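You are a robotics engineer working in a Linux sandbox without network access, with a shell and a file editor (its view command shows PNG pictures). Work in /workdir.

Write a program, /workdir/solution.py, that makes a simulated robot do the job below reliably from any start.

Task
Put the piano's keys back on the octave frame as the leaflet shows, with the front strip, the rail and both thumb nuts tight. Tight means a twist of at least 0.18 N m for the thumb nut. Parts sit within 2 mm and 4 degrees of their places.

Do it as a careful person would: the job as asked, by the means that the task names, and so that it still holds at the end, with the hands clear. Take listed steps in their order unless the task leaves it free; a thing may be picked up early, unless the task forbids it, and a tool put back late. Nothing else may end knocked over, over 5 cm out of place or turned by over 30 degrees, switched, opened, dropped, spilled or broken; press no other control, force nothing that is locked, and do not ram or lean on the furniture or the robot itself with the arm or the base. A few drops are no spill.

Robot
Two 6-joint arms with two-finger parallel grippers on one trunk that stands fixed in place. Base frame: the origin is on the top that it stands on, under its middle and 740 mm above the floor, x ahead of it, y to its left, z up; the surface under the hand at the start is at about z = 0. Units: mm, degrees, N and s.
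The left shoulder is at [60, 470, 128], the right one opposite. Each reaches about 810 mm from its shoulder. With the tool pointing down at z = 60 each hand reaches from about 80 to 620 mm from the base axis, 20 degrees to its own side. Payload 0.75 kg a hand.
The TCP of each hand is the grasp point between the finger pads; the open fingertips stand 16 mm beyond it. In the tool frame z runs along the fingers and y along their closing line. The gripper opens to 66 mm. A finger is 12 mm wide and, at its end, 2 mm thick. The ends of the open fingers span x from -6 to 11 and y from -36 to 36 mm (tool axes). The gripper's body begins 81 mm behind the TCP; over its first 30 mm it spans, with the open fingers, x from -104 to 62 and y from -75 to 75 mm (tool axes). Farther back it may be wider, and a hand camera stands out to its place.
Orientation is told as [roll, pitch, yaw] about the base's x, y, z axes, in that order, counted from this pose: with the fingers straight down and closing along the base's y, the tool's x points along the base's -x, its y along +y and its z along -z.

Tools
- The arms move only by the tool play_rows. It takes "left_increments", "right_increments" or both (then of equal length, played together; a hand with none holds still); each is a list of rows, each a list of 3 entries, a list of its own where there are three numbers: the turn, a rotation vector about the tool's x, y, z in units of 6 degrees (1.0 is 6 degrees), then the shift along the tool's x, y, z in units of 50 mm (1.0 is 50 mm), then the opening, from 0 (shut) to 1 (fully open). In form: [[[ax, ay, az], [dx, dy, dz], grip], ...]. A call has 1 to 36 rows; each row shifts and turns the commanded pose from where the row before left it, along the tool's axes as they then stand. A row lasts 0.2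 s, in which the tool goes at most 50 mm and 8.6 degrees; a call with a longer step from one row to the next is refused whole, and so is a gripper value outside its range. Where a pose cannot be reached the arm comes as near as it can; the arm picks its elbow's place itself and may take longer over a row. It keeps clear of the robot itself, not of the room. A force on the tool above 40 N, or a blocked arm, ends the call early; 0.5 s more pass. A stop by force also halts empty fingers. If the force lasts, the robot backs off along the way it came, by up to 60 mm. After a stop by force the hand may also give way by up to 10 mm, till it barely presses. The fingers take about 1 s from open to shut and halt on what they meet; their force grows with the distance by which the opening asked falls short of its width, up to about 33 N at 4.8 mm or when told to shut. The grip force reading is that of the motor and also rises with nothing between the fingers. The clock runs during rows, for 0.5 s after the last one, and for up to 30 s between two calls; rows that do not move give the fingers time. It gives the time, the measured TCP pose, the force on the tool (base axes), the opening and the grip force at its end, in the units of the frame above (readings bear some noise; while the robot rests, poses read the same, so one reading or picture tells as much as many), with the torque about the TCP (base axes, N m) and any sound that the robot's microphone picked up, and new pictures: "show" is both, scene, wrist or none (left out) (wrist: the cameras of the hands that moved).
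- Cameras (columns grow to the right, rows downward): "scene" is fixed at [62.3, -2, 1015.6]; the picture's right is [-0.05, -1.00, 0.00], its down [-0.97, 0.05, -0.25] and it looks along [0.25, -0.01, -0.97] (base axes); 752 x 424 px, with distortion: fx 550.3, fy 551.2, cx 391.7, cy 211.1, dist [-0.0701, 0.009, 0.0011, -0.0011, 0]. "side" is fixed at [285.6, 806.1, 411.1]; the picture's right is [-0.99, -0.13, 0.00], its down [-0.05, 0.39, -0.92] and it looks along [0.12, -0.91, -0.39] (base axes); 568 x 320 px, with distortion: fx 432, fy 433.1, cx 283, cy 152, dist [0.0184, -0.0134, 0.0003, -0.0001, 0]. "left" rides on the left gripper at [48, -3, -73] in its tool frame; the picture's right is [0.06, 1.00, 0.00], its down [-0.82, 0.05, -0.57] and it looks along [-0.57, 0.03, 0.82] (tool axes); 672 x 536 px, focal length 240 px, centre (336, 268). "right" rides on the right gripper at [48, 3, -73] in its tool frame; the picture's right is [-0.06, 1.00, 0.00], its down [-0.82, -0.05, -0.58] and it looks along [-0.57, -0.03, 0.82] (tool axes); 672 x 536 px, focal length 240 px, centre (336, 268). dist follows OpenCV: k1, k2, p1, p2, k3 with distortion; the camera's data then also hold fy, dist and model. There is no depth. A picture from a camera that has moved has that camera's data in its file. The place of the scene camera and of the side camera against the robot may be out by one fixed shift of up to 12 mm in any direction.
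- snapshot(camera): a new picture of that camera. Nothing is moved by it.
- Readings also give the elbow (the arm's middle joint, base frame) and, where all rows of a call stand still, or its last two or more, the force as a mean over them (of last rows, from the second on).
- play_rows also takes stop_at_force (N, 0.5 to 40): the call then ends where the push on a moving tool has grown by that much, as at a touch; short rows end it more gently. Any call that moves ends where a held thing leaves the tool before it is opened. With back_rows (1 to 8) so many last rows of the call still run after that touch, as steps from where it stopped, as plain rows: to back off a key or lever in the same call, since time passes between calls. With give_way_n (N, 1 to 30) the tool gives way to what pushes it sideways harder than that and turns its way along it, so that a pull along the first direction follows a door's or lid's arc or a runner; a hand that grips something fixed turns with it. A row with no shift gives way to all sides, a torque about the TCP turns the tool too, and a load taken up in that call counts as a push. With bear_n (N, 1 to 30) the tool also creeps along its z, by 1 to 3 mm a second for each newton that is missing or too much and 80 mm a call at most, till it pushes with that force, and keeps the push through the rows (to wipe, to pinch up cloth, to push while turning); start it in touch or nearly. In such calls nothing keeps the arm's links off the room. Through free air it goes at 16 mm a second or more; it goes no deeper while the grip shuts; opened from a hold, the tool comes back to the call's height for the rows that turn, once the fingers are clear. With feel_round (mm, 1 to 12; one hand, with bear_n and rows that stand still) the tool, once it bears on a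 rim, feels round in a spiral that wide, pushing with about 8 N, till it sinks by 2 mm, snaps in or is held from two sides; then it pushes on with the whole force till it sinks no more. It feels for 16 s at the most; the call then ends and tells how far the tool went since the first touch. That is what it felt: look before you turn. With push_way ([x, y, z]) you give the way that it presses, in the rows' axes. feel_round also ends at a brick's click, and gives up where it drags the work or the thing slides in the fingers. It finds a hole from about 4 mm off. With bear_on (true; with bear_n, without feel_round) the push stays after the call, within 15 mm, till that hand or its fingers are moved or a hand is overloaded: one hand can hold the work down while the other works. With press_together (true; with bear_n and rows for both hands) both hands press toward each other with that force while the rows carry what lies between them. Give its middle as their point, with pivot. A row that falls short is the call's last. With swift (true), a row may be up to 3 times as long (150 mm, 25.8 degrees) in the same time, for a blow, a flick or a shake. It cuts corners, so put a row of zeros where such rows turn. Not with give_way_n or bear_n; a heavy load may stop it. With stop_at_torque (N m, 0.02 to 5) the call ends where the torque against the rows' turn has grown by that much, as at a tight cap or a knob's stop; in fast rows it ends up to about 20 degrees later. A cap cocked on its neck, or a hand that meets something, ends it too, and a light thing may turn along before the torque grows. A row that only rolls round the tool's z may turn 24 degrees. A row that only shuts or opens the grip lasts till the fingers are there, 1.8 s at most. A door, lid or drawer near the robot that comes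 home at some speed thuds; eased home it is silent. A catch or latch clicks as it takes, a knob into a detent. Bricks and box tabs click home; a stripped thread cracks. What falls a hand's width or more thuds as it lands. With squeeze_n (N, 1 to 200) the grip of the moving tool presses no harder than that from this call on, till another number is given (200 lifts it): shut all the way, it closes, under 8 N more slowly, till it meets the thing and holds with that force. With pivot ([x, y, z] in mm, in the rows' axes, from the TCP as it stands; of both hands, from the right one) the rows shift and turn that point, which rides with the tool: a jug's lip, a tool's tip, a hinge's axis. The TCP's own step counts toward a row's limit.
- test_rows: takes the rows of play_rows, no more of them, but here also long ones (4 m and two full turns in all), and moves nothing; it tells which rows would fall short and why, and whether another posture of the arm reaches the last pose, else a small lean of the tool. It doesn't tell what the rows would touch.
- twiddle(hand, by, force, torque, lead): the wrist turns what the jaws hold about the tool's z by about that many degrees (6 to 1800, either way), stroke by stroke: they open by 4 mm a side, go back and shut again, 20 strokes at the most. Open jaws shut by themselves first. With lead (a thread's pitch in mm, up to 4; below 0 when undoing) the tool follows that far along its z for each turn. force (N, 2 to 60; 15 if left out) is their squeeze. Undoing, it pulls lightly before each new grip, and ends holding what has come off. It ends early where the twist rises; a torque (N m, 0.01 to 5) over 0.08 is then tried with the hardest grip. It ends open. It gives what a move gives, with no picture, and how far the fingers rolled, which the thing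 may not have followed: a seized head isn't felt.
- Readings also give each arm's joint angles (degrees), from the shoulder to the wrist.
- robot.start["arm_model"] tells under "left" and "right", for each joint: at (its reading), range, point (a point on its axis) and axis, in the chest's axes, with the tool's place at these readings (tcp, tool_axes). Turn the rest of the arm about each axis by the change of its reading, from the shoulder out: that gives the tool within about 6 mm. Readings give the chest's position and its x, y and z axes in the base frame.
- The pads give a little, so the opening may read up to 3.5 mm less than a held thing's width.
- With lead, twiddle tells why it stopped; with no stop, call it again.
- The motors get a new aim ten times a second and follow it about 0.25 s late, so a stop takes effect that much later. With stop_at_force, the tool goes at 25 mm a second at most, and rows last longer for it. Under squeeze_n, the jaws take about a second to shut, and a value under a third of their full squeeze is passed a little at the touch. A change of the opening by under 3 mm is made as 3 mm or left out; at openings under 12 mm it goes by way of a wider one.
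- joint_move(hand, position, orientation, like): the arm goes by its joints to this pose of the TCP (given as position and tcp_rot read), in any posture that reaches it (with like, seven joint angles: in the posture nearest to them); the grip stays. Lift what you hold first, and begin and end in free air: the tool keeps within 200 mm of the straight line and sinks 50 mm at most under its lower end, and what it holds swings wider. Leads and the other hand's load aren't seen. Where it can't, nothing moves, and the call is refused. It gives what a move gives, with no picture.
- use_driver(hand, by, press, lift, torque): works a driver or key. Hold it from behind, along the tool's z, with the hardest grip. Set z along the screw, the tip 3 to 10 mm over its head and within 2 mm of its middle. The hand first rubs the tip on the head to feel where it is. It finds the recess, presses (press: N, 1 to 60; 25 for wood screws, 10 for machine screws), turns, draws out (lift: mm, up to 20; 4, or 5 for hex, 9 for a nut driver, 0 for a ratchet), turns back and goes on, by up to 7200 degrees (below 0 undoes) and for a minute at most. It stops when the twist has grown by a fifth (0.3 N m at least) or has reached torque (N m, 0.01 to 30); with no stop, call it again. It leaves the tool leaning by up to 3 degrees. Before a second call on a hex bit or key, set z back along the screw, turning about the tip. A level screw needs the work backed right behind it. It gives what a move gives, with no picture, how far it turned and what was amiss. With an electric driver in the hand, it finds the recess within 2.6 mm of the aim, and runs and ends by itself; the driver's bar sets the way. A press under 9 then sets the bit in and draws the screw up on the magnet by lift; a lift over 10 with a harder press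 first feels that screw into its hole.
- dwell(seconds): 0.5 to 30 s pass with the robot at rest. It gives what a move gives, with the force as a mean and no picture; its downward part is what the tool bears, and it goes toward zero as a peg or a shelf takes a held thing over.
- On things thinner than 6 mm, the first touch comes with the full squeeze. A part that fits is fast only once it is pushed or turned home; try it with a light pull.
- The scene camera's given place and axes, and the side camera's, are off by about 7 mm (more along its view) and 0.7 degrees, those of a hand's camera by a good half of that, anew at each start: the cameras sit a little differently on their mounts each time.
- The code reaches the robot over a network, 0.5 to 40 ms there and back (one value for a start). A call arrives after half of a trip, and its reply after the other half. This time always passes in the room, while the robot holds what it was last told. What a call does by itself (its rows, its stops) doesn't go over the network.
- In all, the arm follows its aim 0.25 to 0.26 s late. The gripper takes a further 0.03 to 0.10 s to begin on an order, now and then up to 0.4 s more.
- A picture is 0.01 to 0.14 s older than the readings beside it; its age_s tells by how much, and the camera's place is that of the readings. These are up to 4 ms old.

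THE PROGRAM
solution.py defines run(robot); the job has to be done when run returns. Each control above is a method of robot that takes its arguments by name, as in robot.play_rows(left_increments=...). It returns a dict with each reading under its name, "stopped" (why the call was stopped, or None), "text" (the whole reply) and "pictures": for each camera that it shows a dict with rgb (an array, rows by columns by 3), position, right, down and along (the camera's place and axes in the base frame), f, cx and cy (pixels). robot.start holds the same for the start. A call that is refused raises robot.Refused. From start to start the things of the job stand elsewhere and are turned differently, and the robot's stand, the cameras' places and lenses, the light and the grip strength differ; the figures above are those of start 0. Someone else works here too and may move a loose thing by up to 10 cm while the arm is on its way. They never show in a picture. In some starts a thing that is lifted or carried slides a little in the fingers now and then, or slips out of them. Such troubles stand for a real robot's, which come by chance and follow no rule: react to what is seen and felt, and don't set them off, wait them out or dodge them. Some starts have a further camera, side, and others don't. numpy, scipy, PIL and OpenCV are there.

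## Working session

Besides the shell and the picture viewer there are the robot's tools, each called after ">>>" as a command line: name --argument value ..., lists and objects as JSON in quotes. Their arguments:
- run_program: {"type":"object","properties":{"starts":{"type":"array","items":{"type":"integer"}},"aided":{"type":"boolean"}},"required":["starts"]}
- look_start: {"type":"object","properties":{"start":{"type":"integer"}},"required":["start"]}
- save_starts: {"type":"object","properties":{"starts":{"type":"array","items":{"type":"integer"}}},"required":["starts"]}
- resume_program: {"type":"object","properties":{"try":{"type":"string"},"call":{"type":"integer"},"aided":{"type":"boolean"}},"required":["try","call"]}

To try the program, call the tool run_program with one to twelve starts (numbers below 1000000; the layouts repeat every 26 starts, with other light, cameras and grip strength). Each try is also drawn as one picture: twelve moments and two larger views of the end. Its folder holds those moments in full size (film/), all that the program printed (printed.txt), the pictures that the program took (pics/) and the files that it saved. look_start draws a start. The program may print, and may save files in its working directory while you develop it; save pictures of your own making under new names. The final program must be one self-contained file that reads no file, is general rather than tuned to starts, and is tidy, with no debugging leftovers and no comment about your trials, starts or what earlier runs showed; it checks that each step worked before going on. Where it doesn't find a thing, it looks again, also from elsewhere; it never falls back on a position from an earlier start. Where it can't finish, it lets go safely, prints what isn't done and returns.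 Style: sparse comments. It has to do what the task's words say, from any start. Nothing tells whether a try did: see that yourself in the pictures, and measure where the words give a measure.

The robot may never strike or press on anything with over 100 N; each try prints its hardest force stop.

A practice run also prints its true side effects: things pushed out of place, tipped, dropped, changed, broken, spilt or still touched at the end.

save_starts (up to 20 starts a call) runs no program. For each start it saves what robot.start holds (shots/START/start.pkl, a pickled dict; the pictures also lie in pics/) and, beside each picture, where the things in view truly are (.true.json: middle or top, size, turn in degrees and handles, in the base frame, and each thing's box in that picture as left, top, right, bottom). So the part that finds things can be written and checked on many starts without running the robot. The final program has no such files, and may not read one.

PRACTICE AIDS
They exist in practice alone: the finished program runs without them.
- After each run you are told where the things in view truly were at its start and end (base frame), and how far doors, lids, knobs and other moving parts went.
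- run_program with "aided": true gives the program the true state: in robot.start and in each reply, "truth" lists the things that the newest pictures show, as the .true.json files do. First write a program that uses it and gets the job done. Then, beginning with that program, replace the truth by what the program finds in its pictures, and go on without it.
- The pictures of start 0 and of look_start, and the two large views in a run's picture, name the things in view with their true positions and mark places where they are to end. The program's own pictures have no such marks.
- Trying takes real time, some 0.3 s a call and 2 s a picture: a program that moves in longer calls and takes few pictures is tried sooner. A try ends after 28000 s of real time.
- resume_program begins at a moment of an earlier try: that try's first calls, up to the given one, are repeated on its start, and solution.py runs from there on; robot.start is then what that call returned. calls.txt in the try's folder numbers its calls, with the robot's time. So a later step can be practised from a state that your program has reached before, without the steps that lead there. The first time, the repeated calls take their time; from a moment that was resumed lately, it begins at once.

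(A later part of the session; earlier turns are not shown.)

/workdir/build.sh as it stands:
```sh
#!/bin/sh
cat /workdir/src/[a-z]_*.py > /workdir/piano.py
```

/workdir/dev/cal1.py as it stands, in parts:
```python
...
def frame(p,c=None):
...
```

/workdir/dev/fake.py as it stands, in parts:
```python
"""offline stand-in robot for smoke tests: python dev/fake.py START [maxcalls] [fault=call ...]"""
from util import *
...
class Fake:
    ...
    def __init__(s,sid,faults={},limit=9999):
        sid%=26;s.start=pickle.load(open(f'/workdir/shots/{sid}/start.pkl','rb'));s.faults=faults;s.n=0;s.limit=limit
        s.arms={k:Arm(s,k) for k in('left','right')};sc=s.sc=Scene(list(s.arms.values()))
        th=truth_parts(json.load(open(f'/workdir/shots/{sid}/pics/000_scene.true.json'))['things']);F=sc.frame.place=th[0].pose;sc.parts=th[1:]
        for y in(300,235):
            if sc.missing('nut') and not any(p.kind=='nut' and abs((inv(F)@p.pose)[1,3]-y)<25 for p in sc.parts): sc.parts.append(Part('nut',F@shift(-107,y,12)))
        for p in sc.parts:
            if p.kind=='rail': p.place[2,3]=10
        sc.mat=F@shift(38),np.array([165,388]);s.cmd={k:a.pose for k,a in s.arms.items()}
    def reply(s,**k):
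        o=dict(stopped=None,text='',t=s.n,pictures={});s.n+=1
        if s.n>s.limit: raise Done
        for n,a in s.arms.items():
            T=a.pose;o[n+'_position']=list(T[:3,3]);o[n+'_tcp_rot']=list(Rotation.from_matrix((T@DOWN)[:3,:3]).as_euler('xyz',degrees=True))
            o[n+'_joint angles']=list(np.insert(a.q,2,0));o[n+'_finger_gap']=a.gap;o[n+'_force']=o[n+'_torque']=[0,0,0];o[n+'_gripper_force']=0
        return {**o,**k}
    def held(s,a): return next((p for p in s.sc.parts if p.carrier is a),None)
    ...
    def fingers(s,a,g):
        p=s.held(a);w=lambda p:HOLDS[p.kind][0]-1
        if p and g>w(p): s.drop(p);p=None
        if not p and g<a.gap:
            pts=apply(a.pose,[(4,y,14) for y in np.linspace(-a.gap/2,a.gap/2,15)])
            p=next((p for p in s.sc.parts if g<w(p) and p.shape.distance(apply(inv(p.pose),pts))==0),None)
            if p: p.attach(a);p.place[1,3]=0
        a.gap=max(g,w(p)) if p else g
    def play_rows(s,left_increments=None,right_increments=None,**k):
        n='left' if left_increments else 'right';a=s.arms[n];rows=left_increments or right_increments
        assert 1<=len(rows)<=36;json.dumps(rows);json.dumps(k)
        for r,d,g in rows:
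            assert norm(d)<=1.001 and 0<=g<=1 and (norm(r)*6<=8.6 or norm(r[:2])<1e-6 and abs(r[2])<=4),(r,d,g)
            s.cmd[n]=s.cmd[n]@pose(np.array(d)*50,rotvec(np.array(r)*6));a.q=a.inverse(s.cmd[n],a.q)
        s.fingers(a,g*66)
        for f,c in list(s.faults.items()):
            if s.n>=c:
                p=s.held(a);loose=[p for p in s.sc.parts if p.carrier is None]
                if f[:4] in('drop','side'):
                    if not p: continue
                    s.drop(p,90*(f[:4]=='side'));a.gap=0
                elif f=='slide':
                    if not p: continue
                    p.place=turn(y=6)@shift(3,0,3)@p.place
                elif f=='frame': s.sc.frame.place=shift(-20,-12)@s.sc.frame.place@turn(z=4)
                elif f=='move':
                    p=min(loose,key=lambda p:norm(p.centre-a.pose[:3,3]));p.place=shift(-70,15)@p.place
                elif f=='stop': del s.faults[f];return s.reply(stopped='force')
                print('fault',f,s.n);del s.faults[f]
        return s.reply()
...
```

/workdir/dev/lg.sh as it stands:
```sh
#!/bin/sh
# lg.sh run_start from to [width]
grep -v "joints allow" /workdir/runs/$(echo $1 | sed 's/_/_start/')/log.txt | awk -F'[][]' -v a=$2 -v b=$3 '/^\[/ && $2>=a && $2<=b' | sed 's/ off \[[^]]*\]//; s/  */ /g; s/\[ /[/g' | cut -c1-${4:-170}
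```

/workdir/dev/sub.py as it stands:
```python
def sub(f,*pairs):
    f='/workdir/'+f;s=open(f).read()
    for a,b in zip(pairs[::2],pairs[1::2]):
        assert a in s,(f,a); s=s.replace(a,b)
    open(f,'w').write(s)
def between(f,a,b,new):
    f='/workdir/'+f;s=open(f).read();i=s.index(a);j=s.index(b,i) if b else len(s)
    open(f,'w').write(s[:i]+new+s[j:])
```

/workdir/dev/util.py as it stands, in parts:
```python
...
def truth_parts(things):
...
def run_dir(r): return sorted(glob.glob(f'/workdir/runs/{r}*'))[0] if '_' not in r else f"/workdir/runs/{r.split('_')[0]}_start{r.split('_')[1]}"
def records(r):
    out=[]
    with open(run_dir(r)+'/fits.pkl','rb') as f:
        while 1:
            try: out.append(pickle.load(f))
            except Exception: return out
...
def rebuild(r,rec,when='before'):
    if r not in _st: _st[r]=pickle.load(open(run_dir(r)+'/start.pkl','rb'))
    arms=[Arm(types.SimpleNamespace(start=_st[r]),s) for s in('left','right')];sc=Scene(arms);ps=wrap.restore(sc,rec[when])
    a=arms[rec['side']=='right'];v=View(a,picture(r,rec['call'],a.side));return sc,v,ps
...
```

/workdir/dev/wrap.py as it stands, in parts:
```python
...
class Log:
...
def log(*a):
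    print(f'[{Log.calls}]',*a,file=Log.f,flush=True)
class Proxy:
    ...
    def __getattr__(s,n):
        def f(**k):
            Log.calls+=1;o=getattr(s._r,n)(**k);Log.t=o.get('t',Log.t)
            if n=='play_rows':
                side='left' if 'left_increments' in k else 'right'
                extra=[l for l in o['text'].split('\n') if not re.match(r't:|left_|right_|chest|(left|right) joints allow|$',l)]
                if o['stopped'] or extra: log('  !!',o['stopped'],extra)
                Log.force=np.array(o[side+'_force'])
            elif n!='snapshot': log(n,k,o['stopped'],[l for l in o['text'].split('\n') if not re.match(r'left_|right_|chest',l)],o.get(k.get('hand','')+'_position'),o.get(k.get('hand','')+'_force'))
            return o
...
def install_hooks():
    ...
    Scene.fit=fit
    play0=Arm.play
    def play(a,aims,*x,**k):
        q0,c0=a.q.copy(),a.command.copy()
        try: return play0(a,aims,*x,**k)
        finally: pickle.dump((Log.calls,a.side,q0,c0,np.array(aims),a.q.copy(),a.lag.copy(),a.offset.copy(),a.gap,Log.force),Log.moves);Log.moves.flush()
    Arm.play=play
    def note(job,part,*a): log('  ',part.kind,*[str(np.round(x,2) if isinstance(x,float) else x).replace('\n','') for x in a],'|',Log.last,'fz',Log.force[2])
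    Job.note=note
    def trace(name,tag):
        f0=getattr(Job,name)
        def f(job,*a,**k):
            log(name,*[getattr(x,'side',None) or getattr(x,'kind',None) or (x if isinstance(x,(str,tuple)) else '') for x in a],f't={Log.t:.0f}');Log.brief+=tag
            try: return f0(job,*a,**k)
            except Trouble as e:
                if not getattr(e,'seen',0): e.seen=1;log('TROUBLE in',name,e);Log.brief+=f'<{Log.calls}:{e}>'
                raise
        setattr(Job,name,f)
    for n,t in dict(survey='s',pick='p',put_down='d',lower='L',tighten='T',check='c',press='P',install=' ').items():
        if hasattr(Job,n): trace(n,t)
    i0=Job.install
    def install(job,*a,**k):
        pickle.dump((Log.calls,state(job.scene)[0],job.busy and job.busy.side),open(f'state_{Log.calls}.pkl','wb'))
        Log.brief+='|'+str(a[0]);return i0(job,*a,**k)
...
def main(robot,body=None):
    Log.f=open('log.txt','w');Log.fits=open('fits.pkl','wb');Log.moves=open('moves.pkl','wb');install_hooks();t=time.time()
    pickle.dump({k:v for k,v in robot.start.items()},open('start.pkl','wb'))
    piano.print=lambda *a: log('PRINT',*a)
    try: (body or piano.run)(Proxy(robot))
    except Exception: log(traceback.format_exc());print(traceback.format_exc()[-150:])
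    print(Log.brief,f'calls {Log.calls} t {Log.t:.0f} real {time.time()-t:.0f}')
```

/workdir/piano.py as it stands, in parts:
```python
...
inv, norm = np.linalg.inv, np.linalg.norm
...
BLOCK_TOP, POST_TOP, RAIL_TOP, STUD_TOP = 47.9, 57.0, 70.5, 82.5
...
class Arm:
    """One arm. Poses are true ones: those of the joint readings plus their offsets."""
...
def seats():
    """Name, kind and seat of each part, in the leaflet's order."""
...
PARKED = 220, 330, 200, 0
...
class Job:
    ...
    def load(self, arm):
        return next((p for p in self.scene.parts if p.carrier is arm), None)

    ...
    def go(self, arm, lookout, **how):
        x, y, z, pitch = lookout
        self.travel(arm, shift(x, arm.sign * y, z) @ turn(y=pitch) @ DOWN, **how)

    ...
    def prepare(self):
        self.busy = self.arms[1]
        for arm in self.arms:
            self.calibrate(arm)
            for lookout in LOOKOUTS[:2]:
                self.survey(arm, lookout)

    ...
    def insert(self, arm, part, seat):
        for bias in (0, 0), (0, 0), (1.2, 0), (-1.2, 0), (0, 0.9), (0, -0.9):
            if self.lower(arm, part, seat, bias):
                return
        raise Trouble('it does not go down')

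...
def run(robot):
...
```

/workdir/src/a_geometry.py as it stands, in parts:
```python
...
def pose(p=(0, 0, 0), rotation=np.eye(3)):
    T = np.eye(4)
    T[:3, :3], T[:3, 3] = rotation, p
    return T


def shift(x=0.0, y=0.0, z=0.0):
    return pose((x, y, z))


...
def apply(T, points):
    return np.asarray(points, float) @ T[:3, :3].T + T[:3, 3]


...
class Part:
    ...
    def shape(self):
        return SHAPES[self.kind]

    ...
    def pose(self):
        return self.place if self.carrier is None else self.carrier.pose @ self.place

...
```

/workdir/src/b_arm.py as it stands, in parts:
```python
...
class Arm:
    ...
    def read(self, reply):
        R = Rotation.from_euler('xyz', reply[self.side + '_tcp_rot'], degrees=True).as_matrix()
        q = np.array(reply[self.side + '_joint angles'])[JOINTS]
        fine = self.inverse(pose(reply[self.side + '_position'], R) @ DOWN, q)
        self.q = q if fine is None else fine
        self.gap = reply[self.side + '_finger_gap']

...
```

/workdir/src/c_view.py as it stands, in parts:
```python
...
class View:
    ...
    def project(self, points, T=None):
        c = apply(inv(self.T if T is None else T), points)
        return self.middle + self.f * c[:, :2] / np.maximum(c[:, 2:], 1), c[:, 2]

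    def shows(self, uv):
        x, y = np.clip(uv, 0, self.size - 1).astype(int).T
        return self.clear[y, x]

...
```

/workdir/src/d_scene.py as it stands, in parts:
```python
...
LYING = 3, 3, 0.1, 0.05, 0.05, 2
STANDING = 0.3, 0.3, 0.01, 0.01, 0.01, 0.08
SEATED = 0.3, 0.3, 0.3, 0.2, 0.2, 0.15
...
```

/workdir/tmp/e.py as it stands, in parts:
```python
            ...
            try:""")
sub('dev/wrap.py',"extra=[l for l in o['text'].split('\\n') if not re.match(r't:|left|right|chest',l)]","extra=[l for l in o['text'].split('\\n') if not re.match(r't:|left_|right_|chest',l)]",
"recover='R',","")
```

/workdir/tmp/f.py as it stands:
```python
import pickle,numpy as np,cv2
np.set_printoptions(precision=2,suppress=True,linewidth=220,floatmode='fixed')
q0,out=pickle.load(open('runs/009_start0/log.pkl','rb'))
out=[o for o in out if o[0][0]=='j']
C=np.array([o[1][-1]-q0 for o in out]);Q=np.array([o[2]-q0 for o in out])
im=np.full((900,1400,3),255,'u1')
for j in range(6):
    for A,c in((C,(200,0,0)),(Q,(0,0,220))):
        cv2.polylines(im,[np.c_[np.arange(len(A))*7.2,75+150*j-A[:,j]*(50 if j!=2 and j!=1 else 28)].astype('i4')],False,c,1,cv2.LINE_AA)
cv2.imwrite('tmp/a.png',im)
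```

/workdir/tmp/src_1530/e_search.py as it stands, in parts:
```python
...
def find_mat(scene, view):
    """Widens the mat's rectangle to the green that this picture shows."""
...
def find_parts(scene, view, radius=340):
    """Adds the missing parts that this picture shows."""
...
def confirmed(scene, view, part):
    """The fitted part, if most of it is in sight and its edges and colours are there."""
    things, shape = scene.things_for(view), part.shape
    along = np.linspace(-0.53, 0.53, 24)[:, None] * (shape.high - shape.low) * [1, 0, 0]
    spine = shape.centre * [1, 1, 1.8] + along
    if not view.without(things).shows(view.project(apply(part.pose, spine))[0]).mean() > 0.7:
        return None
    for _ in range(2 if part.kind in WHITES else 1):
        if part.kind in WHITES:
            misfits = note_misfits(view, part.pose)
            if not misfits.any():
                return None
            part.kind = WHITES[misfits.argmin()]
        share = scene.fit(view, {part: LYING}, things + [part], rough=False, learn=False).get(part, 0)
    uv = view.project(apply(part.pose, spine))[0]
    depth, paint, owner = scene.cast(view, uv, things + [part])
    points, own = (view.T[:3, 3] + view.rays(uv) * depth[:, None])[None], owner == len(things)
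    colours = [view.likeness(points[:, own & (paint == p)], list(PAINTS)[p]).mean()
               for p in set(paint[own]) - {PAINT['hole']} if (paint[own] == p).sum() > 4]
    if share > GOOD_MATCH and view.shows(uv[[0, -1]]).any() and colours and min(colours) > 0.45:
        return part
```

View /workdir/tmp/a.jpg

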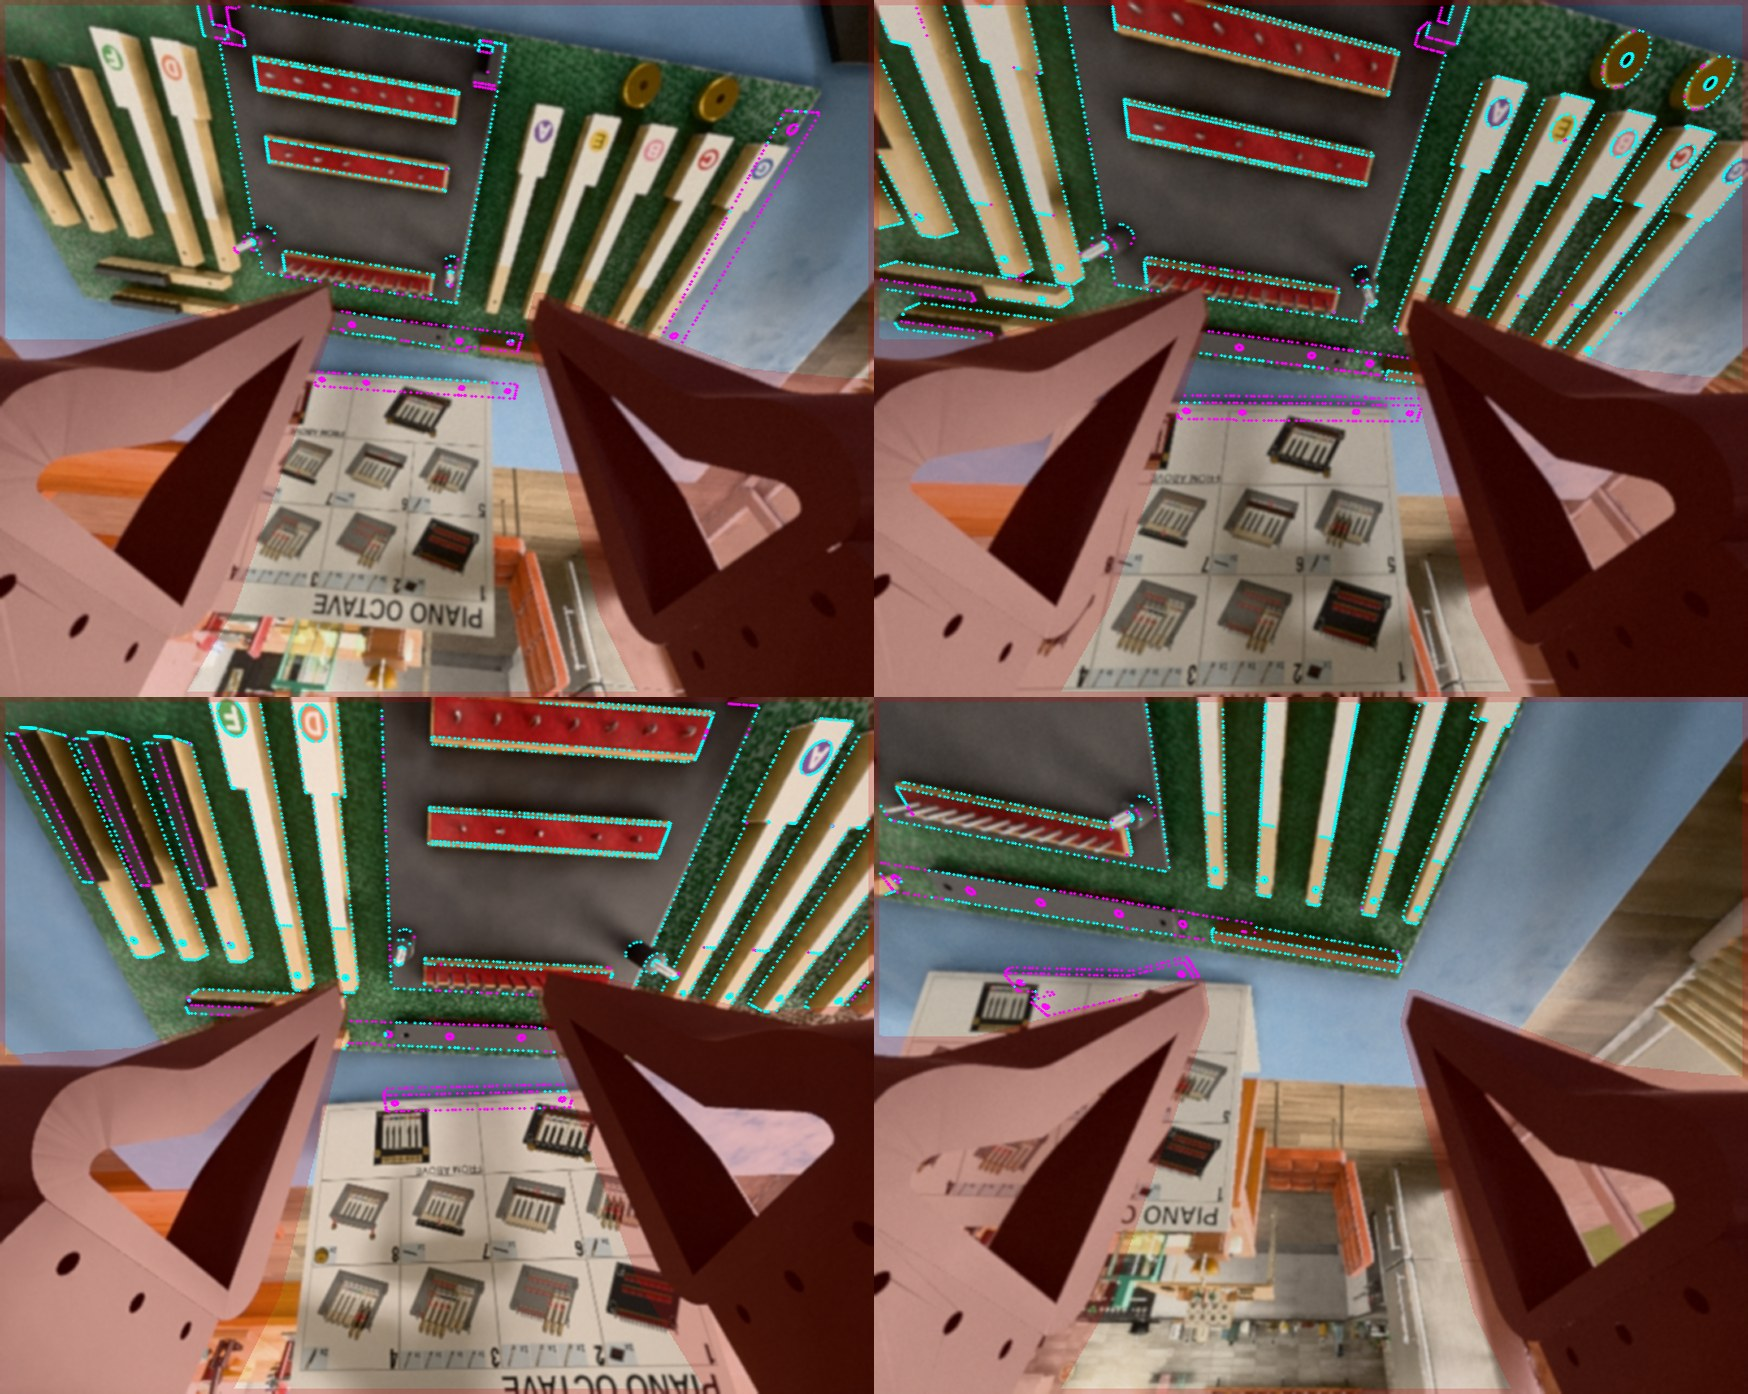

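```bash
cd /workdir; for f in t4 t12 t13; do echo "## $f"; cat dev/$f.py; done; ls shots | tr '\n' ' '; ls shots/3; ls shots/3/pics
```

```text
## t4
from util import *
ims=[];import os;piano.DEBUG=int(os.environ.get("D",0))
for f in sorted(glob.glob('runs/011_*/log.pkl')):
    st,out=pickle.load(open(f,'rb'));sid=f.split('start')[1].split('/')[0]
    if len(sys.argv)>1 and sid not in sys.argv[1:]: continue
    arms=[Arm(types.SimpleNamespace(start=st),s) for s in('left','right')];sc=Scene(arms)
    th=truth_parts(json.load(open(f'shots/{sid}/pics/000_scene.true.json'))['things']);F0=th[0].pose
    for a in arms: a.read(out[0]);calibrate_mount(View(a,out[0]['pictures'][a.side]))
    for k in(3,4,2):
      for a in arms:
        a.read(out[k]);v=View(a,out[k]['pictures'][a.side]);t=time.time();n=len(sc.parts)
        ok=find_frame(sc,v) if k==3 else sc.fit(v).get(sc.frame,0)
        find_mat(sc,v);find_parts(sc,v)
        print(sid,k,a.side[0],ok and round(float(ok),1),' '.join(p.kind[:2] for p in sc.parts[n:]),round(time.time()-t,1),end=' | ')
        if k>2: ims.append(draw(sc,v,1)[:300])
    C=F0@inv(sc.frame.pose);err=[min(norm(apply(C,p.centre)-t.centre) for t in th if t.kind==p.kind) for p in sc.parts if any(t.kind==p.kind for t in th)]
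    print('\n   missing',[k for k in STOCK if sc.missing(k)],'frame off',sc.frame.centre-th[0].centre,round(heading(C),1),'errs',np.round(err).astype(int),'mat',(inv(sc.frame.pose)@sc.mat[0])[:2,3],sc.mat[1])
sheet(ims[:12],2)
## t12
from util import *
R=[]
for r in('019_1','019_3','019_13','017_10','017_13'):
    rs=[x for x in records(r) if x['k'].get('rough',True) and not x['things'] and x['match']]
    bad=[x for x in rs if min([x['match'].get(-1,1)]+[x['match'].get(i,0) for i in x['free']])<.7]
    R+=[(r,x) for x in bad[::max(1,len(bad)//12)]+rs[::12]]
res=[]
for cfg in eval(sys.argv[1]):
    piano.RIDGE,piano.POWER=cfg;o=[]
    for r,x in R:
        sc,v,ps=rebuild(r,x);m=refit(sc,v,ps,x);o.append([m.get(sc.frame,0)]+[min([m.get(ps[i],0) for i in x['free']],default=1)])
    o=np.array(o);print(cfg,len(o),o.mean(0)*100,(o<.6).sum(0),flush=True)
## t13
from util import *
for cfg in eval(sys.argv[1]):
  piano.RIDGE,piano.POWER=cfg;o=[]
  for a in sys.argv[2:]:
    if ':' in a: r,a=a.split(':')
    x=[x for x in records(r) if x['call']==int(a)][0];sc,v,ps=rebuild(r,x);x['k']['rough']=True
    held=[i for i,p in enumerate(ps) if p.carrier is v.arm];x['free']=x['free'] or {held[0]:HELD}
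    m=refit(sc,v,ps,x);p=ps[list(x['free'])[0]];o.append(f"{a}: {m.get(sc.frame,0):.2f} {m.get(p,0):.2f}"+(f' p{angles(p.place@DOWN)[1]:.1f}' if p.kind=='strip' and held else ''))
  print(cfg,*o,sep=' | ')
0 1 10 11 12 13 14 15 16 17 18 19 2 20 21 22 23 24 25 3 4 5 6 7 8 9 pics
start.pkl
000_left.json
000_left.png
000_left.true.json
000_right.json
000_right.png
000_right.true.json
000_scene.json
000_scene.png
000_scene.true.json
000_side.json
000_side.png
000_side.true.json
```

```bash
cd /workdir; cat > dev/det.py <<'E'
"""detector benchmark on survey pictures: det.py kinds run..."""
from util import *
import re,collections
kinds=sys.argv[1].split(',');tot=collections.Counter()
for r in sys.argv[2:]:
    R=records(r);L=open(run_dir(r)+'/log.txt').read().split('\n');calls=[];sv=0
    for l in L:
        if '] survey' in l: sv=1
        elif '] pick' in l: sv=0
        elif sv and ' fit ' in l: calls.append(int(l[1:].split(']')[0]));sv=0
    sid=int(r.split('_')[1])%26;th=truth_parts(json.load(open(f'/workdir/shots/{sid}/pics/000_scene.true.json'))['things']);out=[]
    for c in calls[:10]:
        rec=[x for x in R if x['call']==c][-1];sc,v,ps=rebuild(r,rec,'after')
        if sc.mat is None: find_mat(sc,v)
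        ks=[k for k in kinds if not any(p.kind==k and p.carrier for p in sc.parts)]
        sc.parts=[p for p in sc.parts if p.kind not in ks];n=len(sc.parts);m0=sc.missing;sc.missing=lambda k:k in ks and m0(k)
        C=sc.frame.pose@inv(th[0].pose);find_parts(sc,v);s=''
        for t in th:
            if t.kind not in ks: continue
            P=apply(C@t.pose,t.shape.centre*[1,1,1.8]+np.linspace(-.53,.53,24)[:,None]*(t.shape.high-t.shape.low)*[1,0,0]);vis=v.shows(v.project(P)[0]).mean()
            e=min([norm((p.centre-apply(C,t.centre))[:2]) for p in sc.parts[n:] if p.kind==t.kind],default=999)
            if e<25 or vis>.8: s+=f'{t.kind[:2]}{"-" if e>=25 else int(e)}';tot[t.kind,'miss' if e>=25 else 'off' if e>5 else 'ok']+=1
        bad=[p for p in sc.parts[n:] if p.kind!='nut' and min([norm((p.centre-apply(C,t.centre))[:2]) for t in th if t.kind==p.kind],default=0)>=25]
        for p in bad: s+=f' FALSE {p.kind} {p.centre}';tot[p.kind,'false']+=1
        out.append(f'{c}:{s}')
    print(r,*out,flush=True)
print(sorted(tot.items()))
E
RUNS="022_52 022_55 022_62 022_65 021_26 021_27 021_29 021_39"; time python dev/det.py rail,strip $RUNS
sed -i 's/share = scene.fit(view, {part: LYING}, things/share = scene.fit(view, {part: GUESSED}, things/' src/e_search.py; sed -i 's/^STANDING = /GUESSED = 7, 7, 0.1, 0.05, 0.05, 2\nSTANDING = /' src/d_scene.py; ./build.sh;  time python dev/det.py rail,strip $RUNS
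```

```text
022_52 5: 7:st1 12: 14: 17: 20: 23:st0ra0 266: 269: 272:st2
022_55 5: 7:st0 12: 14: 17:ra14 342: 345: 348:st20 351: 354:st21
022_62 5:ra- 7:st- 12: 14: 17:ra2 45: 63: 110: 128: 148:
022_65 5: 7:st2 12: 14: 17: 20: 23:st2ra- 26:ra- 29: 32:
021_26 5: 7:st1 12: 14: 17: 20:ra- 23:st1ra- 26:ra2 60: 63:
021_27 5: 7:st3 12: 14:
021_29 5: 7:st1 12: 14: 17:ra- 21:ra- 24: 27:st0ra0
021_39 5: 7:st2 12: 14: 524: 527: 530:ra0
[(('rail', 'miss'), 7), (('rail', 'off'), 1), (('rail', 'ok'), 5), (('strip', 'miss'), 1), (('strip', 'off'), 2), (('strip', 'ok'), 12)]
022_52 5:st1 7:st1 12: 14: 17: 20:ra1 23:st1ra0 266: 269: 272:st2
022_55 5: 7:st0 12: 14: 17:ra0 342: 345: 348:st20 351: 354:st21
022_62 5:ra- 7:st2 12: 14: 17:ra2 45:ra2 63:ra2 110: 128: 148:
022_65 5: 7:st2 12: 14: 17: 20:ra1 23:st2ra0 26:ra1 29: 32:
021_26 5:st1 7:st1 12: 14: 17: 20:ra1 23:st1ra1 26:ra2 60: 63:
021_27 5: 7:st3 12: 14:
021_29 5: 7:st0 12: 14: 17:ra0 21:ra0 24: 27:st0ra0
021_39 5: 7:st1 12: 14: 524: 527:ra0 530:ra0
[(('rail', 'miss'), 1), (('rail', 'ok'), 17), (('strip', 'off'), 2), (('strip', 'ok'), 15)]
real	1m28.999s
user	2m13.699s
sys	0m1.586s

real	1m18.115s
user	1m56.943s
sys	0m1.237s
```

```bash
cd /workdir; python - <<'E'
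import sys;sys.path.insert(0,'dev')
from sub import *
sub('dev/fake.py',"        s.fingers(a,g*66)\n","""        s.fingers(a,g*66);p=s.held(a)
        if 'stop_at_torque' in k and p:
            h=(inv(s.sc.frame.pose)@p.pose)[2,3]-RAIL_TOP;d=min(h,sum(r[0][2] for r in rows)/60);p.place=shift(z=d)@p.place
            if d==h: return s.reply(stopped='the torque grew')
""","p.place[2,3]=10","p.place[2,3]=12")
sub('dev/wrap.py',"    Job.note=note\n","""    Job.note=note
    roll0=Arm.roll
    def roll(a,angle,*x,**k):
        q=a.q[5];o=roll0(a,angle,*x,**k)
        if k: log('   roll',angle,k,'turned',round(a.sign*(q-a.q[5])),o[-200:][16:70],'gap',a.gap,'tq',Log.torque,'grip',Log.grip)
        return o
    Arm.roll=roll
""","                Log.force=np.array(o[side+'_force'])\n","                Log.force=np.array(o[side+'_force']);Log.grip=o[side+'_gripper_force']\n                if 'stop_at_torque' in k: Log.torque=o[side+'_torque'][2]\n",
"                if o['stopped'] or extra: log(","                if (o['stopped'] or extra) and 'torque grew' not in str(o['stopped']): log(")
E
cat > solution.py <<'E'
import sys,os;sys.path.insert(0,'/workdir/dev')
from wrap import *
def body(robot):
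    job=Job(robot);job.prepare()
    for name,kind,seat in seats()[13:]: job.install(kind,seat)
    job.go(job.busy,PARKED)
def run(robot): main(robot,body)
E
time python dev/fake.py 3 260; grep -E "roll|TROUBLE|PRINT|check|Trace" tmp/fake_start3/log.txt | cut -c1-150 | head -30
```

```text
ssss|rail spLc|nut pLTc|nut pdpLTc calls 185 t 184 real 72
seated 3 calls 185
[39] check left rail  t=38
[40]    rail check 1.0 [[-0.09 -0.06  0.28] [-0.09 -0.02  0.26]] | fr 1.00 rail 1.00 fz 0
[64]    roll 320 {'stop_at_torque': 0.08} turned 320  gap 27 tq 0 grip 0
[69]    roll 320 {'stop_at_torque': 0.08} turned 320  gap 27 tq 0 grip 0
[74]    roll 320 {'stop_at_torque': 0.08} turned 320  gap 27 tq 0 grip 0
[79]    roll 320 {'stop_at_torque': 0.08} turned 320  gap 27 tq 0 grip 0
[84]    roll 320 {'stop_at_torque': 0.08} turned 320  gap 27 tq 0 grip 0
[89]    roll 320 {'stop_at_torque': 0.08} turned 320  gap 27 tq 0 grip 0
[95]    roll 320 {'stop_at_torque': 0.08} turned 320 pped: the torque grew gap 27 tq 0 grip 0
[101]    roll 48 {'step': 3, 'stop_at_torque': 0.24} turned 48 pped: the torque grew gap 27 tq 0 grip 0
[103] check left nut  t=102
[104]    nut check 1.0 [[-0.03  0.01 -0.23]] | fr 1.00 nut 1.00 fz 0
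[143]    roll 320 {'stop_at_torque': 0.08} turned 320  gap 27 tq 0 grip 0
[148]    roll 320 {'stop_at_torque': 0.08} turned 320  gap 27 tq 0 grip 0
[153]    roll 320 {'stop_at_torque': 0.08} turned 320  gap 27 tq 0 grip 0
[158]    roll 320 {'stop_at_torque': 0.08} turned 320  gap 27 tq 0 grip 0
[163]    roll 320 {'stop_at_torque': 0.08} turned 320  gap 27 tq 0 grip 0
[168]    roll 320 {'stop_at_torque': 0.08} turned 320  gap 27 tq 0 grip 0
[174]    roll 320 {'stop_at_torque': 0.08} turned 320 opped: the torque grew gap 27 tq 0 grip 0
[180]    roll 48 {'step': 3, 'stop_at_torque': 0.24} turned 48 opped: the torque grew gap 27 tq 0 grip 0
[182] check right nut  t=181
[183]    nut check 1.0 [[ 0.10  0.04 -0.25]] | fr 0.98 nut 1.00 fz 0
real	1m12.667s
user	1m50.640s
sys	0m4.581s
```

```bash
cd /workdir; cat > solution.py <<'E'
import sys,os;sys.path.insert(0,'/workdir/dev')
from wrap import *
def run(robot): main(robot)
E
cp solution.py dev/full.py
```

```text
(no output)
```

>>> run_program --starts '[106,109,116,121]'

```text
start 106: the program ran to its end; ended at 842 s after 529 calls; force stops 0; side effects: none; picture: runs/025_start106/film.png
truly, at the start (base frame, mm): octave frame middle [303.0, -20.0, 48.0], turned -91.0 degrees; red-dot key middle [327.0, 294.0, 22.0], turned -91.0 degrees; black piano key middle [318.0, -278.0, 28.0], turned -91.0 degrees; orange-dot key middle [318.0, -180.0, 22.0], turned -91.0 degrees; black piano key middle [317.0, -320.0, 28.0], turned -91.0 degrees; yellow-dot key middle [326.0, 194.0, 22.0], turned -91.0 degrees; green-dot key middle [317.0, -230.0, 22.0], turned -91.0 degrees; black piano key middle [316.0, -362.0, 28.0], turned -91.0 degrees; blue-dot key middle [328.0, 344.0, 22.0], turned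 -91.0 degrees; black piano key middle [437.0, -267.0, 28.0], turned -1.0 degrees; purple-dot key middle [325.0, 144.0, 22.0], turned -91.0 degrees; black piano key middle [479.0, -268.0, 28.0], turned -1.0 degrees; pink-dot key middle [326.0, 244.0, 22.0], turned -91.0 degrees; front strip middle [476.0, 242.0, 25.0], turned -91.0 degrees; key rail middle [471.0, -23.0, 19.0], turned -91.0 degrees; thumb nut middle [202.0, 282.0, 21.0], turned -91.0 degrees
truly, at the end (base frame, mm): octave frame middle [303.0, -20.0, 48.0], turned -91.0 degrees; red-dot key middle [313.0, 50.0, 46.0], turned -91.0 degrees; black piano key middle [339.0, 40.0, 52.0], turned -91.0 degrees; orange-dot key middle [312.0, 27.0, 46.0], turned -91.0 degrees; black piano key middle [337.0, -56.0, 52.0], turned -91.0 degrees; yellow-dot key middle [312.0, 4.0, 46.0], turned -91.0 degrees; green-dot key middle [311.0, -21.0, 46.0], turned -91.0 degrees; black piano key middle [336.0, -83.0, 52.0], turned -91.0 degrees; blue-dot key middle [311.0, -44.0, 46.0], turned -91.0 degrees; black piano key middle [338.0, 12.0, 52.0], turned -91.0 degrees; purple-dot key middle [310.0, -67.0, 46.0], turned -91.0 degrees; black piano key middle [337.0, -29.0, 52.0], turned -91.0 degrees; pink-dot key middle [310.0, -91.0, 46.0], turned -91.0 degrees; front strip middle [200.0, -18.0, 39.0], turned -91.0 degrees; key rail middle [369.0, -21.0, 64.0], turned -91.0 degrees; thumb nut middle [202.0, 282.0, 21.0], turned -91.0 degrees
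ssss|C pLc|D pLc|E pLc|F pLc|G pLc|A pdpLc|B pdpLc|black pdpLc|black pLc|black pLc|black pLc|black pLc|strip pLc|rail sp<431:it is not where it was>ssspL<458:the held part is not as expected>dspLc<496:it is not in its seat>p<498:it is not where it was>ssssssssss<528:it is nowhere to be seen> calls 529 t 842 real 1614

start 109: the program ran to its end; ended at 773 s after 536 calls; force stops 0; side effects: none; picture: runs/025_start109/film.png
truly, at the start (base frame, mm): octave frame middle [299.0, -1.0, 48.0], turned -94.0 degrees; red-dot key middle [339.0, 312.0, 22.0], turned -94.0 degrees; black piano key middle [301.0, -260.0, 28.0], turned -94.0 degrees; orange-dot key middle [307.0, -162.0, 22.0], turned -94.0 degrees; black piano key middle [298.0, -302.0, 28.0], turned -94.0 degrees; yellow-dot key middle [332.0, 212.0, 22.0], turned -94.0 degrees; green-dot key middle [303.0, -212.0, 22.0], turned -94.0 degrees; black piano key middle [295.0, -344.0, 28.0], turned -94.0 degrees; blue-dot key middle [342.0, 362.0, 22.0], turned -94.0 degrees; black piano key middle [421.0, -254.0, 28.0], turned -4.0 degrees; purple-dot key middle [329.0, 162.0, 22.0], turned -94.0 degrees; black piano key middle [463.0, -257.0, 28.0], turned -4.0 degrees; pink-dot key middle [335.0, 262.0, 22.0], turned -94.0 degrees; front strip middle [485.0, 252.0, 25.0], turned -94.0 degrees; key rail middle [467.0, -13.0, 19.0], turned -94.0 degrees; thumb nut middle [213.0, 305.0, 21.0], turned -94.0 degrees
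truly, at the end (base frame, mm): octave frame middle [299.0, -1.0, 48.0], turned -94.0 degrees; red-dot key middle [312.0, 68.0, 46.0], turned -94.0 degrees; black piano key middle [337.0, 57.0, 52.0], turned -94.0 degrees; orange-dot key middle [311.0, 45.0, 46.0], turned -94.0 degrees; black piano key middle [331.0, -39.0, 52.0], turned -94.0 degrees; yellow-dot key middle [309.0, 21.0, 46.0], turned -94.0 degrees; green-dot key middle [307.0, -2.0, 46.0], turned -94.0 degrees; black piano key middle [329.0, -66.0, 52.0], turned -94.0 degrees; blue-dot key middle [306.0, -26.0, 46.0], turned -94.0 degrees; black piano key middle [335.0, 29.0, 52.0], turned -94.0 degrees; purple-dot key middle [304.0, -49.0, 46.0], turned -94.0 degrees; black piano key middle [333.0, -12.0, 52.0], turned -94.0 degrees; pink-dot key middle [302.0, -73.0, 46.0], turned -94.0 degrees; front strip middle [197.0, 5.0, 39.0], turned -94.0 degrees; key rail middle [365.0, -6.0, 64.0], turned -94.0 degrees; thumb nut middle [213.0, 305.0, 21.0], turned -94.0 degrees
ssss|C p<17:it is not where it was>pLc|D pLc|E pLc|F pLc|G pLc|A pLc|B pdpLc|black pdpLc|black pLc|black pLc|black pLc|black pLc|strip pLc|rail sspLc<505:it is not in its seat>ssssssssss<535:it is nowhere to be seen> calls 536 t 773 real 1547

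start 116: the program ran to its end; ended at 823 s after 557 calls; force stops 0; side effects: none; picture: runs/025_start116/film.png
truly, at the start (base frame, mm): octave frame middle [298.0, -1.0, 48.0], turned -92.0 degrees; red-dot key middle [327.0, 313.0, 22.0], turned -92.0 degrees; black piano key middle [309.0, -260.0, 28.0], turned -92.0 degrees; orange-dot key middle [311.0, -162.0, 22.0], turned -92.0 degrees; black piano key middle [307.0, -302.0, 28.0], turned -92.0 degrees; yellow-dot key middle [324.0, 213.0, 22.0], turned -92.0 degrees; green-dot key middle [309.0, -212.0, 22.0], turned -92.0 degrees; black piano key middle [306.0, -344.0, 28.0], turned -92.0 degrees; blue-dot key middle [333.0, 382.0, 22.0], turned -78.0 degrees; black piano key middle [428.0, -250.0, 28.0], turned -2.0 degrees; purple-dot key middle [322.0, 163.0, 22.0], turned -92.0 degrees; black piano key middle [470.0, -251.0, 28.0], turned -2.0 degrees; pink-dot key middle [325.0, 263.0, 22.0], turned -92.0 degrees; front strip middle [475.0, 258.0, 25.0], turned -92.0 degrees; key rail middle [466.0, -7.0, 19.0], turned -92.0 degrees; thumb nut middle [202.0, 302.0, 21.0], turned -92.0 degrees
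truly, at the end (base frame, mm): octave frame middle [298.0, -1.0, 48.0], turned -92.0 degrees; red-dot key middle [309.0, 69.0, 46.0], turned -92.0 degrees; black piano key middle [334.0, 59.0, 52.0], turned -92.0 degrees; orange-dot key middle [308.0, 46.0, 46.0], turned -92.0 degrees; black piano key middle [331.0, -37.0, 52.0], turned -92.0 degrees; yellow-dot key middle [307.0, 22.0, 46.0], turned -92.0 degrees; green-dot key middle [307.0, -1.0, 46.0], turned -92.0 degrees; black piano key middle [330.0, -64.0, 52.0], turned -92.0 degrees; blue-dot key middle [306.0, -25.0, 46.0], turned -92.0 degrees; black piano key middle [333.0, 31.0, 52.0], turned -92.0 degrees; purple-dot key middle [304.0, -48.0, 46.0], turned -92.0 degrees; black piano key middle [332.0, -10.0, 52.0], turned -92.0 degrees; pink-dot key middle [304.0, -72.0, 46.0], turned -92.0 degrees; front strip middle [196.0, 2.0, 39.0], turned -92.0 degrees; key rail middle [364.0, -3.0, 64.0], turned -92.0 degrees; thumb nut middle [201.0, 302.0, 21.0], turned -92.0 degrees
ssss|C pLc|D pdpLc|E pLc|F pLc|G pLc|A pLc|B pdpLc|black pdpLc|black pdpLc|black pLc|black pLc|black pLLc|strip pLc|rail ssspLc<525:it is not in its seat>p<527:it is not where it was>ssssssssss<556:it is nowhere to be seen> calls 557 t 823 real 1658

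start 121: the program ran to its end; ended at 1134 s after 716 calls; force stops 0; side effects: none; picture: runs/025_start121/film.png
truly, at the start (base frame, mm): octave frame middle [287.0, -19.0, 48.0], turned -89.0 degrees; red-dot key middle [300.0, 296.0, 22.0], turned -89.0 degrees; black piano key middle [311.0, -277.0, 28.0], turned -89.0 degrees; orange-dot key middle [308.0, -179.0, 22.0], turned -89.0 degrees; black piano key middle [311.0, -319.0, 28.0], turned -89.0 degrees; yellow-dot key middle [302.0, 196.0, 22.0], turned -89.0 degrees; green-dot key middle [309.0, -229.0, 22.0], turned -89.0 degrees; black piano key middle [312.0, -361.0, 28.0], turned -89.0 degrees; blue-dot key middle [300.0, 346.0, 22.0], turned -89.0 degrees; black piano key middle [429.0, -261.0, 28.0], turned 1.0 degrees; purple-dot key middle [303.0, 146.0, 22.0], turned -89.0 degrees; black piano key middle [471.0, -260.0, 28.0], turned 1.0 degrees; pink-dot key middle [301.0, 246.0, 22.0], turned -89.0 degrees; front strip middle [468.0, 247.0, 25.0], turned 92.0 degrees; key rail middle [455.0, -16.0, 19.0], turned -89.0 degrees; thumb nut middle [176.0, 279.0, 21.0], turned -89.0 degrees
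truly, at the end (base frame, mm): octave frame middle [287.0, -19.0, 48.0], turned -89.0 degrees; red-dot key middle [295.0, 52.0, 46.0], turned -89.0 degrees; black piano key middle [320.0, 42.0, 52.0], turned -89.0 degrees; orange-dot key middle [295.0, 28.0, 46.0], turned -89.0 degrees; black piano key middle [322.0, -53.0, 52.0], turned -89.0 degrees; yellow-dot key middle [295.0, 5.0, 46.0], turned -89.0 degrees; green-dot key middle [296.0, -19.0, 46.0], turned -89.0 degrees; black piano key middle [322.0, -81.0, 52.0], turned -89.0 degrees; blue-dot key middle [296.0, -43.0, 46.0], turned -89.0 degrees; black piano key middle [321.0, 14.0, 52.0], turned -89.0 degrees; purple-dot key middle [296.0, -65.0, 46.0], turned -89.0 degrees; black piano key middle [321.0, -27.0, 52.0], turned -89.0 degrees; pink-dot key middle [297.0, -89.0, 46.0], turned -89.0 degrees; front strip middle [184.0, -21.0, 39.0], turned 91.0 degrees; key rail middle [353.0, -18.0, 64.0], turned -89.0 degrees; thumb nut middle [176.0, 279.0, 21.0], turned -89.0 degrees
ssss|C pLc|D pLc|E p<83:it is not where it was>pLc|F pLc|G pLc|A pdpLc|B pdpLc|black pLc|black pLc|black pLc|black pLc|black pLc|strip pL<419:the left arm stopped: stopped in row 5 (left hand): the held thing left the tool; the commanded pose is now the measured one>sssspL<438:the left arm stopped: stopped in row 5 (left hand): the held thing left the tool; the commanded pose is now the measured one>sssspLc|rail p<491:the fingers do not get round it>pL<506:the held part is not as expected>dspL<530:the held part is not as expected>dspL<560:the held part is not as expected>dspL<590:the held part is not as expected>dspL<616:the held part is not as expected>dspL<638:the held part is not as expected>dsp<659:the fingers do not get round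 it>pLc<685:it is not in its seat>ssssssssss<715:it is nowhere to be seen> calls 716 t 1134 real 2195
```

```bash
cd /workdir; dev/lg.sh 025_106 425 500 175 | grep -v "survey\|^\[[0-9]*\] fit . fr [0-9.]* \["; for r in 109 116 121; do grep "rail check" runs/025_start$r/log.txt | cut -c1-130; done
```

```text
[426] pick right rail t=620
[429] fit r fr 0.57 rail 0.66 [464.2 -68.4 87.9] F [298.0 -18.5] -0.8 0.5s
[431] fit r fr 0.71 rail 0.56 [466.2 -68.7 51.2] F [298.0 -18.5] -0.8 0.3s
[431] fit r fr 0.00 rail 0.54 [466.2 -68.7 51.3] F [298.0 -18.5] -0.8 0.2s
[431] TROUBLE in pick it is not where it was
[440] pick right rail t=668
[443] fit r fr 0.59 rail 0.66 [463.4 -67.9 86.2] F [298.1 -18.3] -0.8 0.5s
[445] fit r fr 0.67 rail 0.68 [465.5 -68.2 50.7] F [298.2 -18.2] -0.8 0.3s
[447] fit r fr 0.80 rail 0.70 [468.1 -69.6 34.2] F [298.2 -18.2] -0.8 0.3s
[448] lower right rail (0, 0) t=685
[450] fit r fr 0.89 rail 0.75 hand [-58.0 0.1 4.4] [0.0 -0.0 0.2] [364.1 -70.7 125.5] F [298.2 -18.3] -0.8 1.1s
[452] fit r fr 0.87 rail 0.72 hand [-58.0 0.1 4.4] [0.0 -0.0 0.2] [365.1 -70.5 113.4] F [298.2 -18.2] -0.8 1.2s
[454] fit r fr 0.90 rail 0.70 hand [-58.0 0.1 4.4] [0.0 -0.0 0.3] [366.2 -70.6 110.7] F [298.3 -18.2] -0.7 1.2s
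[454] fit r fr 0.90 rail 0.72 hand [-56.5 0.2 4.8] [0.2 -0.3 0.2] [366.2 -70.6 110.8] F [298.3 -18.2] -0.7 1.5s
[456] fit r fr 0.81 rail 0.74 hand [-56.5 0.2 4.8] [0.2 -0.3 0.1] [363.9 -68.2 110.6] F [298.3 -18.1] -0.7 1.3s
[456] rail [32.2 37.0] [2.7 -0.3 2.6 0.5] [0.0 0.0 0.0] 3 | fr 0.81 rail 0.74 hand [-56.5 0.2 4.8] [0.2 -0.3 0.1] fz 1.6
[458] fit r fr 0.81 rail 0.43 hand [-56.5 0.2 4.8] [0.2 -0.3 0.1] [362.6 -70.2 103.0] F [298.4 -18.1] -0.7 1.2s
[458] fit r fr 0.82 rail 0.51 hand [-56.5 0.2 4.8] [0.2 -0.3 0.1] [362.6 -70.2 103.0] F [298.4 -18.1] -0.7 1.4s
[458] TROUBLE in lower the held part is not as expected
[458] put_down right rail t=702
[465] pick right rail t=720
[467] fit r fr 0.63 rail 0.77 [468.3 -78.5 90.8] F [298.5 -18.0] -0.7 0.5s
[469] fit r fr 0.56 rail 0.71 [471.2 -77.6 54.9] F [298.5 -18.0] -0.7 0.3s
[471] fit r fr 0.82 rail 0.71 [470.6 -77.3 32.9] F [298.5 -18.0] -0.7 0.3s
[472] lower right rail (0, 0) t=731
[474] fit r fr 0.83 rail 0.72 hand [-63.2 -0.0 4.6] [-0.1 0.2 -0.6] [362.5 -77.1 123.6] F [298.5 -18.0] -0.7 1.3s
[476] fit r fr 0.90 rail 0.71 hand [-63.1 -0.0 4.6] [-0.2 0.2 -0.6] [367.0 -78.6 109.9] F [298.5 -18.0] -0.7 1.1s
[478] fit r fr 0.91 rail 0.62 hand [-63.1 -0.0 4.7] [-0.2 0.2 -0.6] [367.8 -76.2 110.8] F [298.6 -18.1] -0.7 1.1s
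[478] fit r fr 0.90 rail 0.80 hand [-62.9 0.4 6.4] [-0.1 -0.4 -0.7] [367.8 -76.2 110.8] F [298.6 -18.1] -0.7 1.3s
[480] fit r fr 0.89 rail 0.82 hand [-62.9 0.4 6.4] [-0.1 -0.4 -0.7] [365.8 -76.0 112.1] F [298.5 -18.1] -0.7 1.1s
[480] rail [32.3 36.8] [1.1 -2.0 1.1 -2.3] [0.0 0.0 0.0] 2 | fr 0.89 rail 0.82 hand [-62.9 0.4 6.4] [-0.1 -0.4 -0.7] fz 2.2
[482] fit r fr 0.81 rail 0.73 hand [-62.9 0.4 6.4] [-0.1 -0.4 -0.8] [365.0 -76.1 105.5] F [298.5 -18.0] -0.7 1.1s
[482] rail [26.0 29.6] [0.9 -1.1 0.9 -1.3] [-0.5 -0.8 0.2] 2 | fr 0.81 rail 0.73 hand [-62.9 0.4 6.4] [-0.1 -0.4 -0.8] fz 1.1
[484] fit r fr 0.78 rail 0.71 hand [-62.9 0.3 6.3] [-0.1 -0.4 -0.7] [364.1 -77.1 103.6] F [298.5 -18.1] -0.7 1.0s
[484] rail [24.3 27.0] [-0.2 -0.1 -0.2 -0.5] [-0.4 -0.4 2.2] 2 | fr 0.78 rail 0.71 hand [-62.9 0.3 6.3] [-0.1 -0.4 -0.7] fz 1.8
[486] fit r fr 0.80 rail 0.73 hand [-62.9 0.3 6.3] [-0.1 -0.4 -0.7] [363.8 -77.5 100.0] F [298.5 -18.1] -0.7 1.0s
[486] rail [20.8 23.6] [-0.6 0.2 -0.6 -0.2] [-0.2 0.3 1.8] 2 | fr 0.80 rail 0.73 hand [-62.9 0.3 6.3] [-0.1 -0.4 -0.7] fz 1.7
[488] fit r fr 0.80 rail 0.71 hand [-62.9 0.3 6.3] [-0.1 -0.4 -0.7] [364.2 -76.6 98.7] F [298.5 -18.2] -0.7 1.0s
[488] rail [19.3 23.0] [0.5 -0.2 0.5 -0.5] [-0.7 -0.6 -1.2] 2 | fr 0.80 rail 0.71 hand [-62.9 0.3 6.3] [-0.1 -0.4 -0.7] fz 2.5
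[490] fit r fr 0.69 rail 0.74 hand [-62.8 0.3 6.3] [-0.1 -0.4 -0.7] [363.5 -77.1 93.4] F [298.5 -18.1] -0.7 0.9s
[490] rail [14.1 17.0] [-0.2 0.4 -0.2 0.7] [0.2 -0.4 0.4] 2 | fr 0.69 rail 0.74 hand [-62.8 0.3 6.3] [-0.1 -0.4 -0.7] fz 0.6
[493] check right rail t=761
[494] fit r fr 0.78 rail 0.46 [363.9 -77.9 126.5] F [298.5 -18.1] -0.7 1.4s
[494] rail check 0.46 [[0.0 0.0 0.0] [0.0 0.0 0.0]] | fr 0.78 rail 0.46 fz -2.6
[496] fit r fr 0.79 rail 0.60 [365.1 -76.4 152.4] F [298.5 -18.0] -0.7 1.4s
[496] rail check 0.6 [[0.9 1.7 10.3] [0.8 0.7 3.7]] | fr 0.79 rail 0.60 fz -4.1
[496] TROUBLE in check it is not in its seat
[496] pick right rail t=764
[498] fit r fr 0.80 rail 0.54 [365.2 -64.3 141.6] F [298.6 -18.0] -0.7 1.4s
[498] fit r fr 0.00 rail 0.00 [365.2 -64.3 141.6] F [298.6 -18.0] -0.7 0.1s
[498] TROUBLE in pick it is not where it was
[500]    rail check 0.5 [[0.0 0.0 0.0] [0.0 0.0 0.0]] | fr 0.87 rail 0.50 fz -3.5
[502]    rail check 0.57 [[0.0 0.0 0.0] [0.0 0.0 0.0]] | fr 0.90 rail 0.57 fz -4.5
[504]    rail check 0.54 [[0.0 0.0 0.0] [0.0 0.0 0.0]] | fr 0.91 rail 0.54 fz -3.8
[523]    rail check 0.48 [[0.0 0.0 0.0] [0.0 0.0 0.0]] | fr 0.81 rail 0.48 fz -3.6
[525]    rail check 0.63 [[-0.7 -0.9  5.1] [-0.7 -1.2  3.8]] | fr 0.80 rail 0.63 fz -4.1
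[680]    rail check 0.49 [[0.0 0.0 0.0] [0.0 0.0 0.0]] | fr 0.92 rail 0.49 fz -3.5
[682]    rail check 0.56 [[0.0 0.0 0.0] [0.0 0.0 0.0]] | fr 0.92 rail 0.56 fz -3.1
[684]    rail check 0.54 [[0.0 0.0 0.0] [0.0 0.0 0.0]] | fr 0.92 rail 0.54 fz -3.0
```

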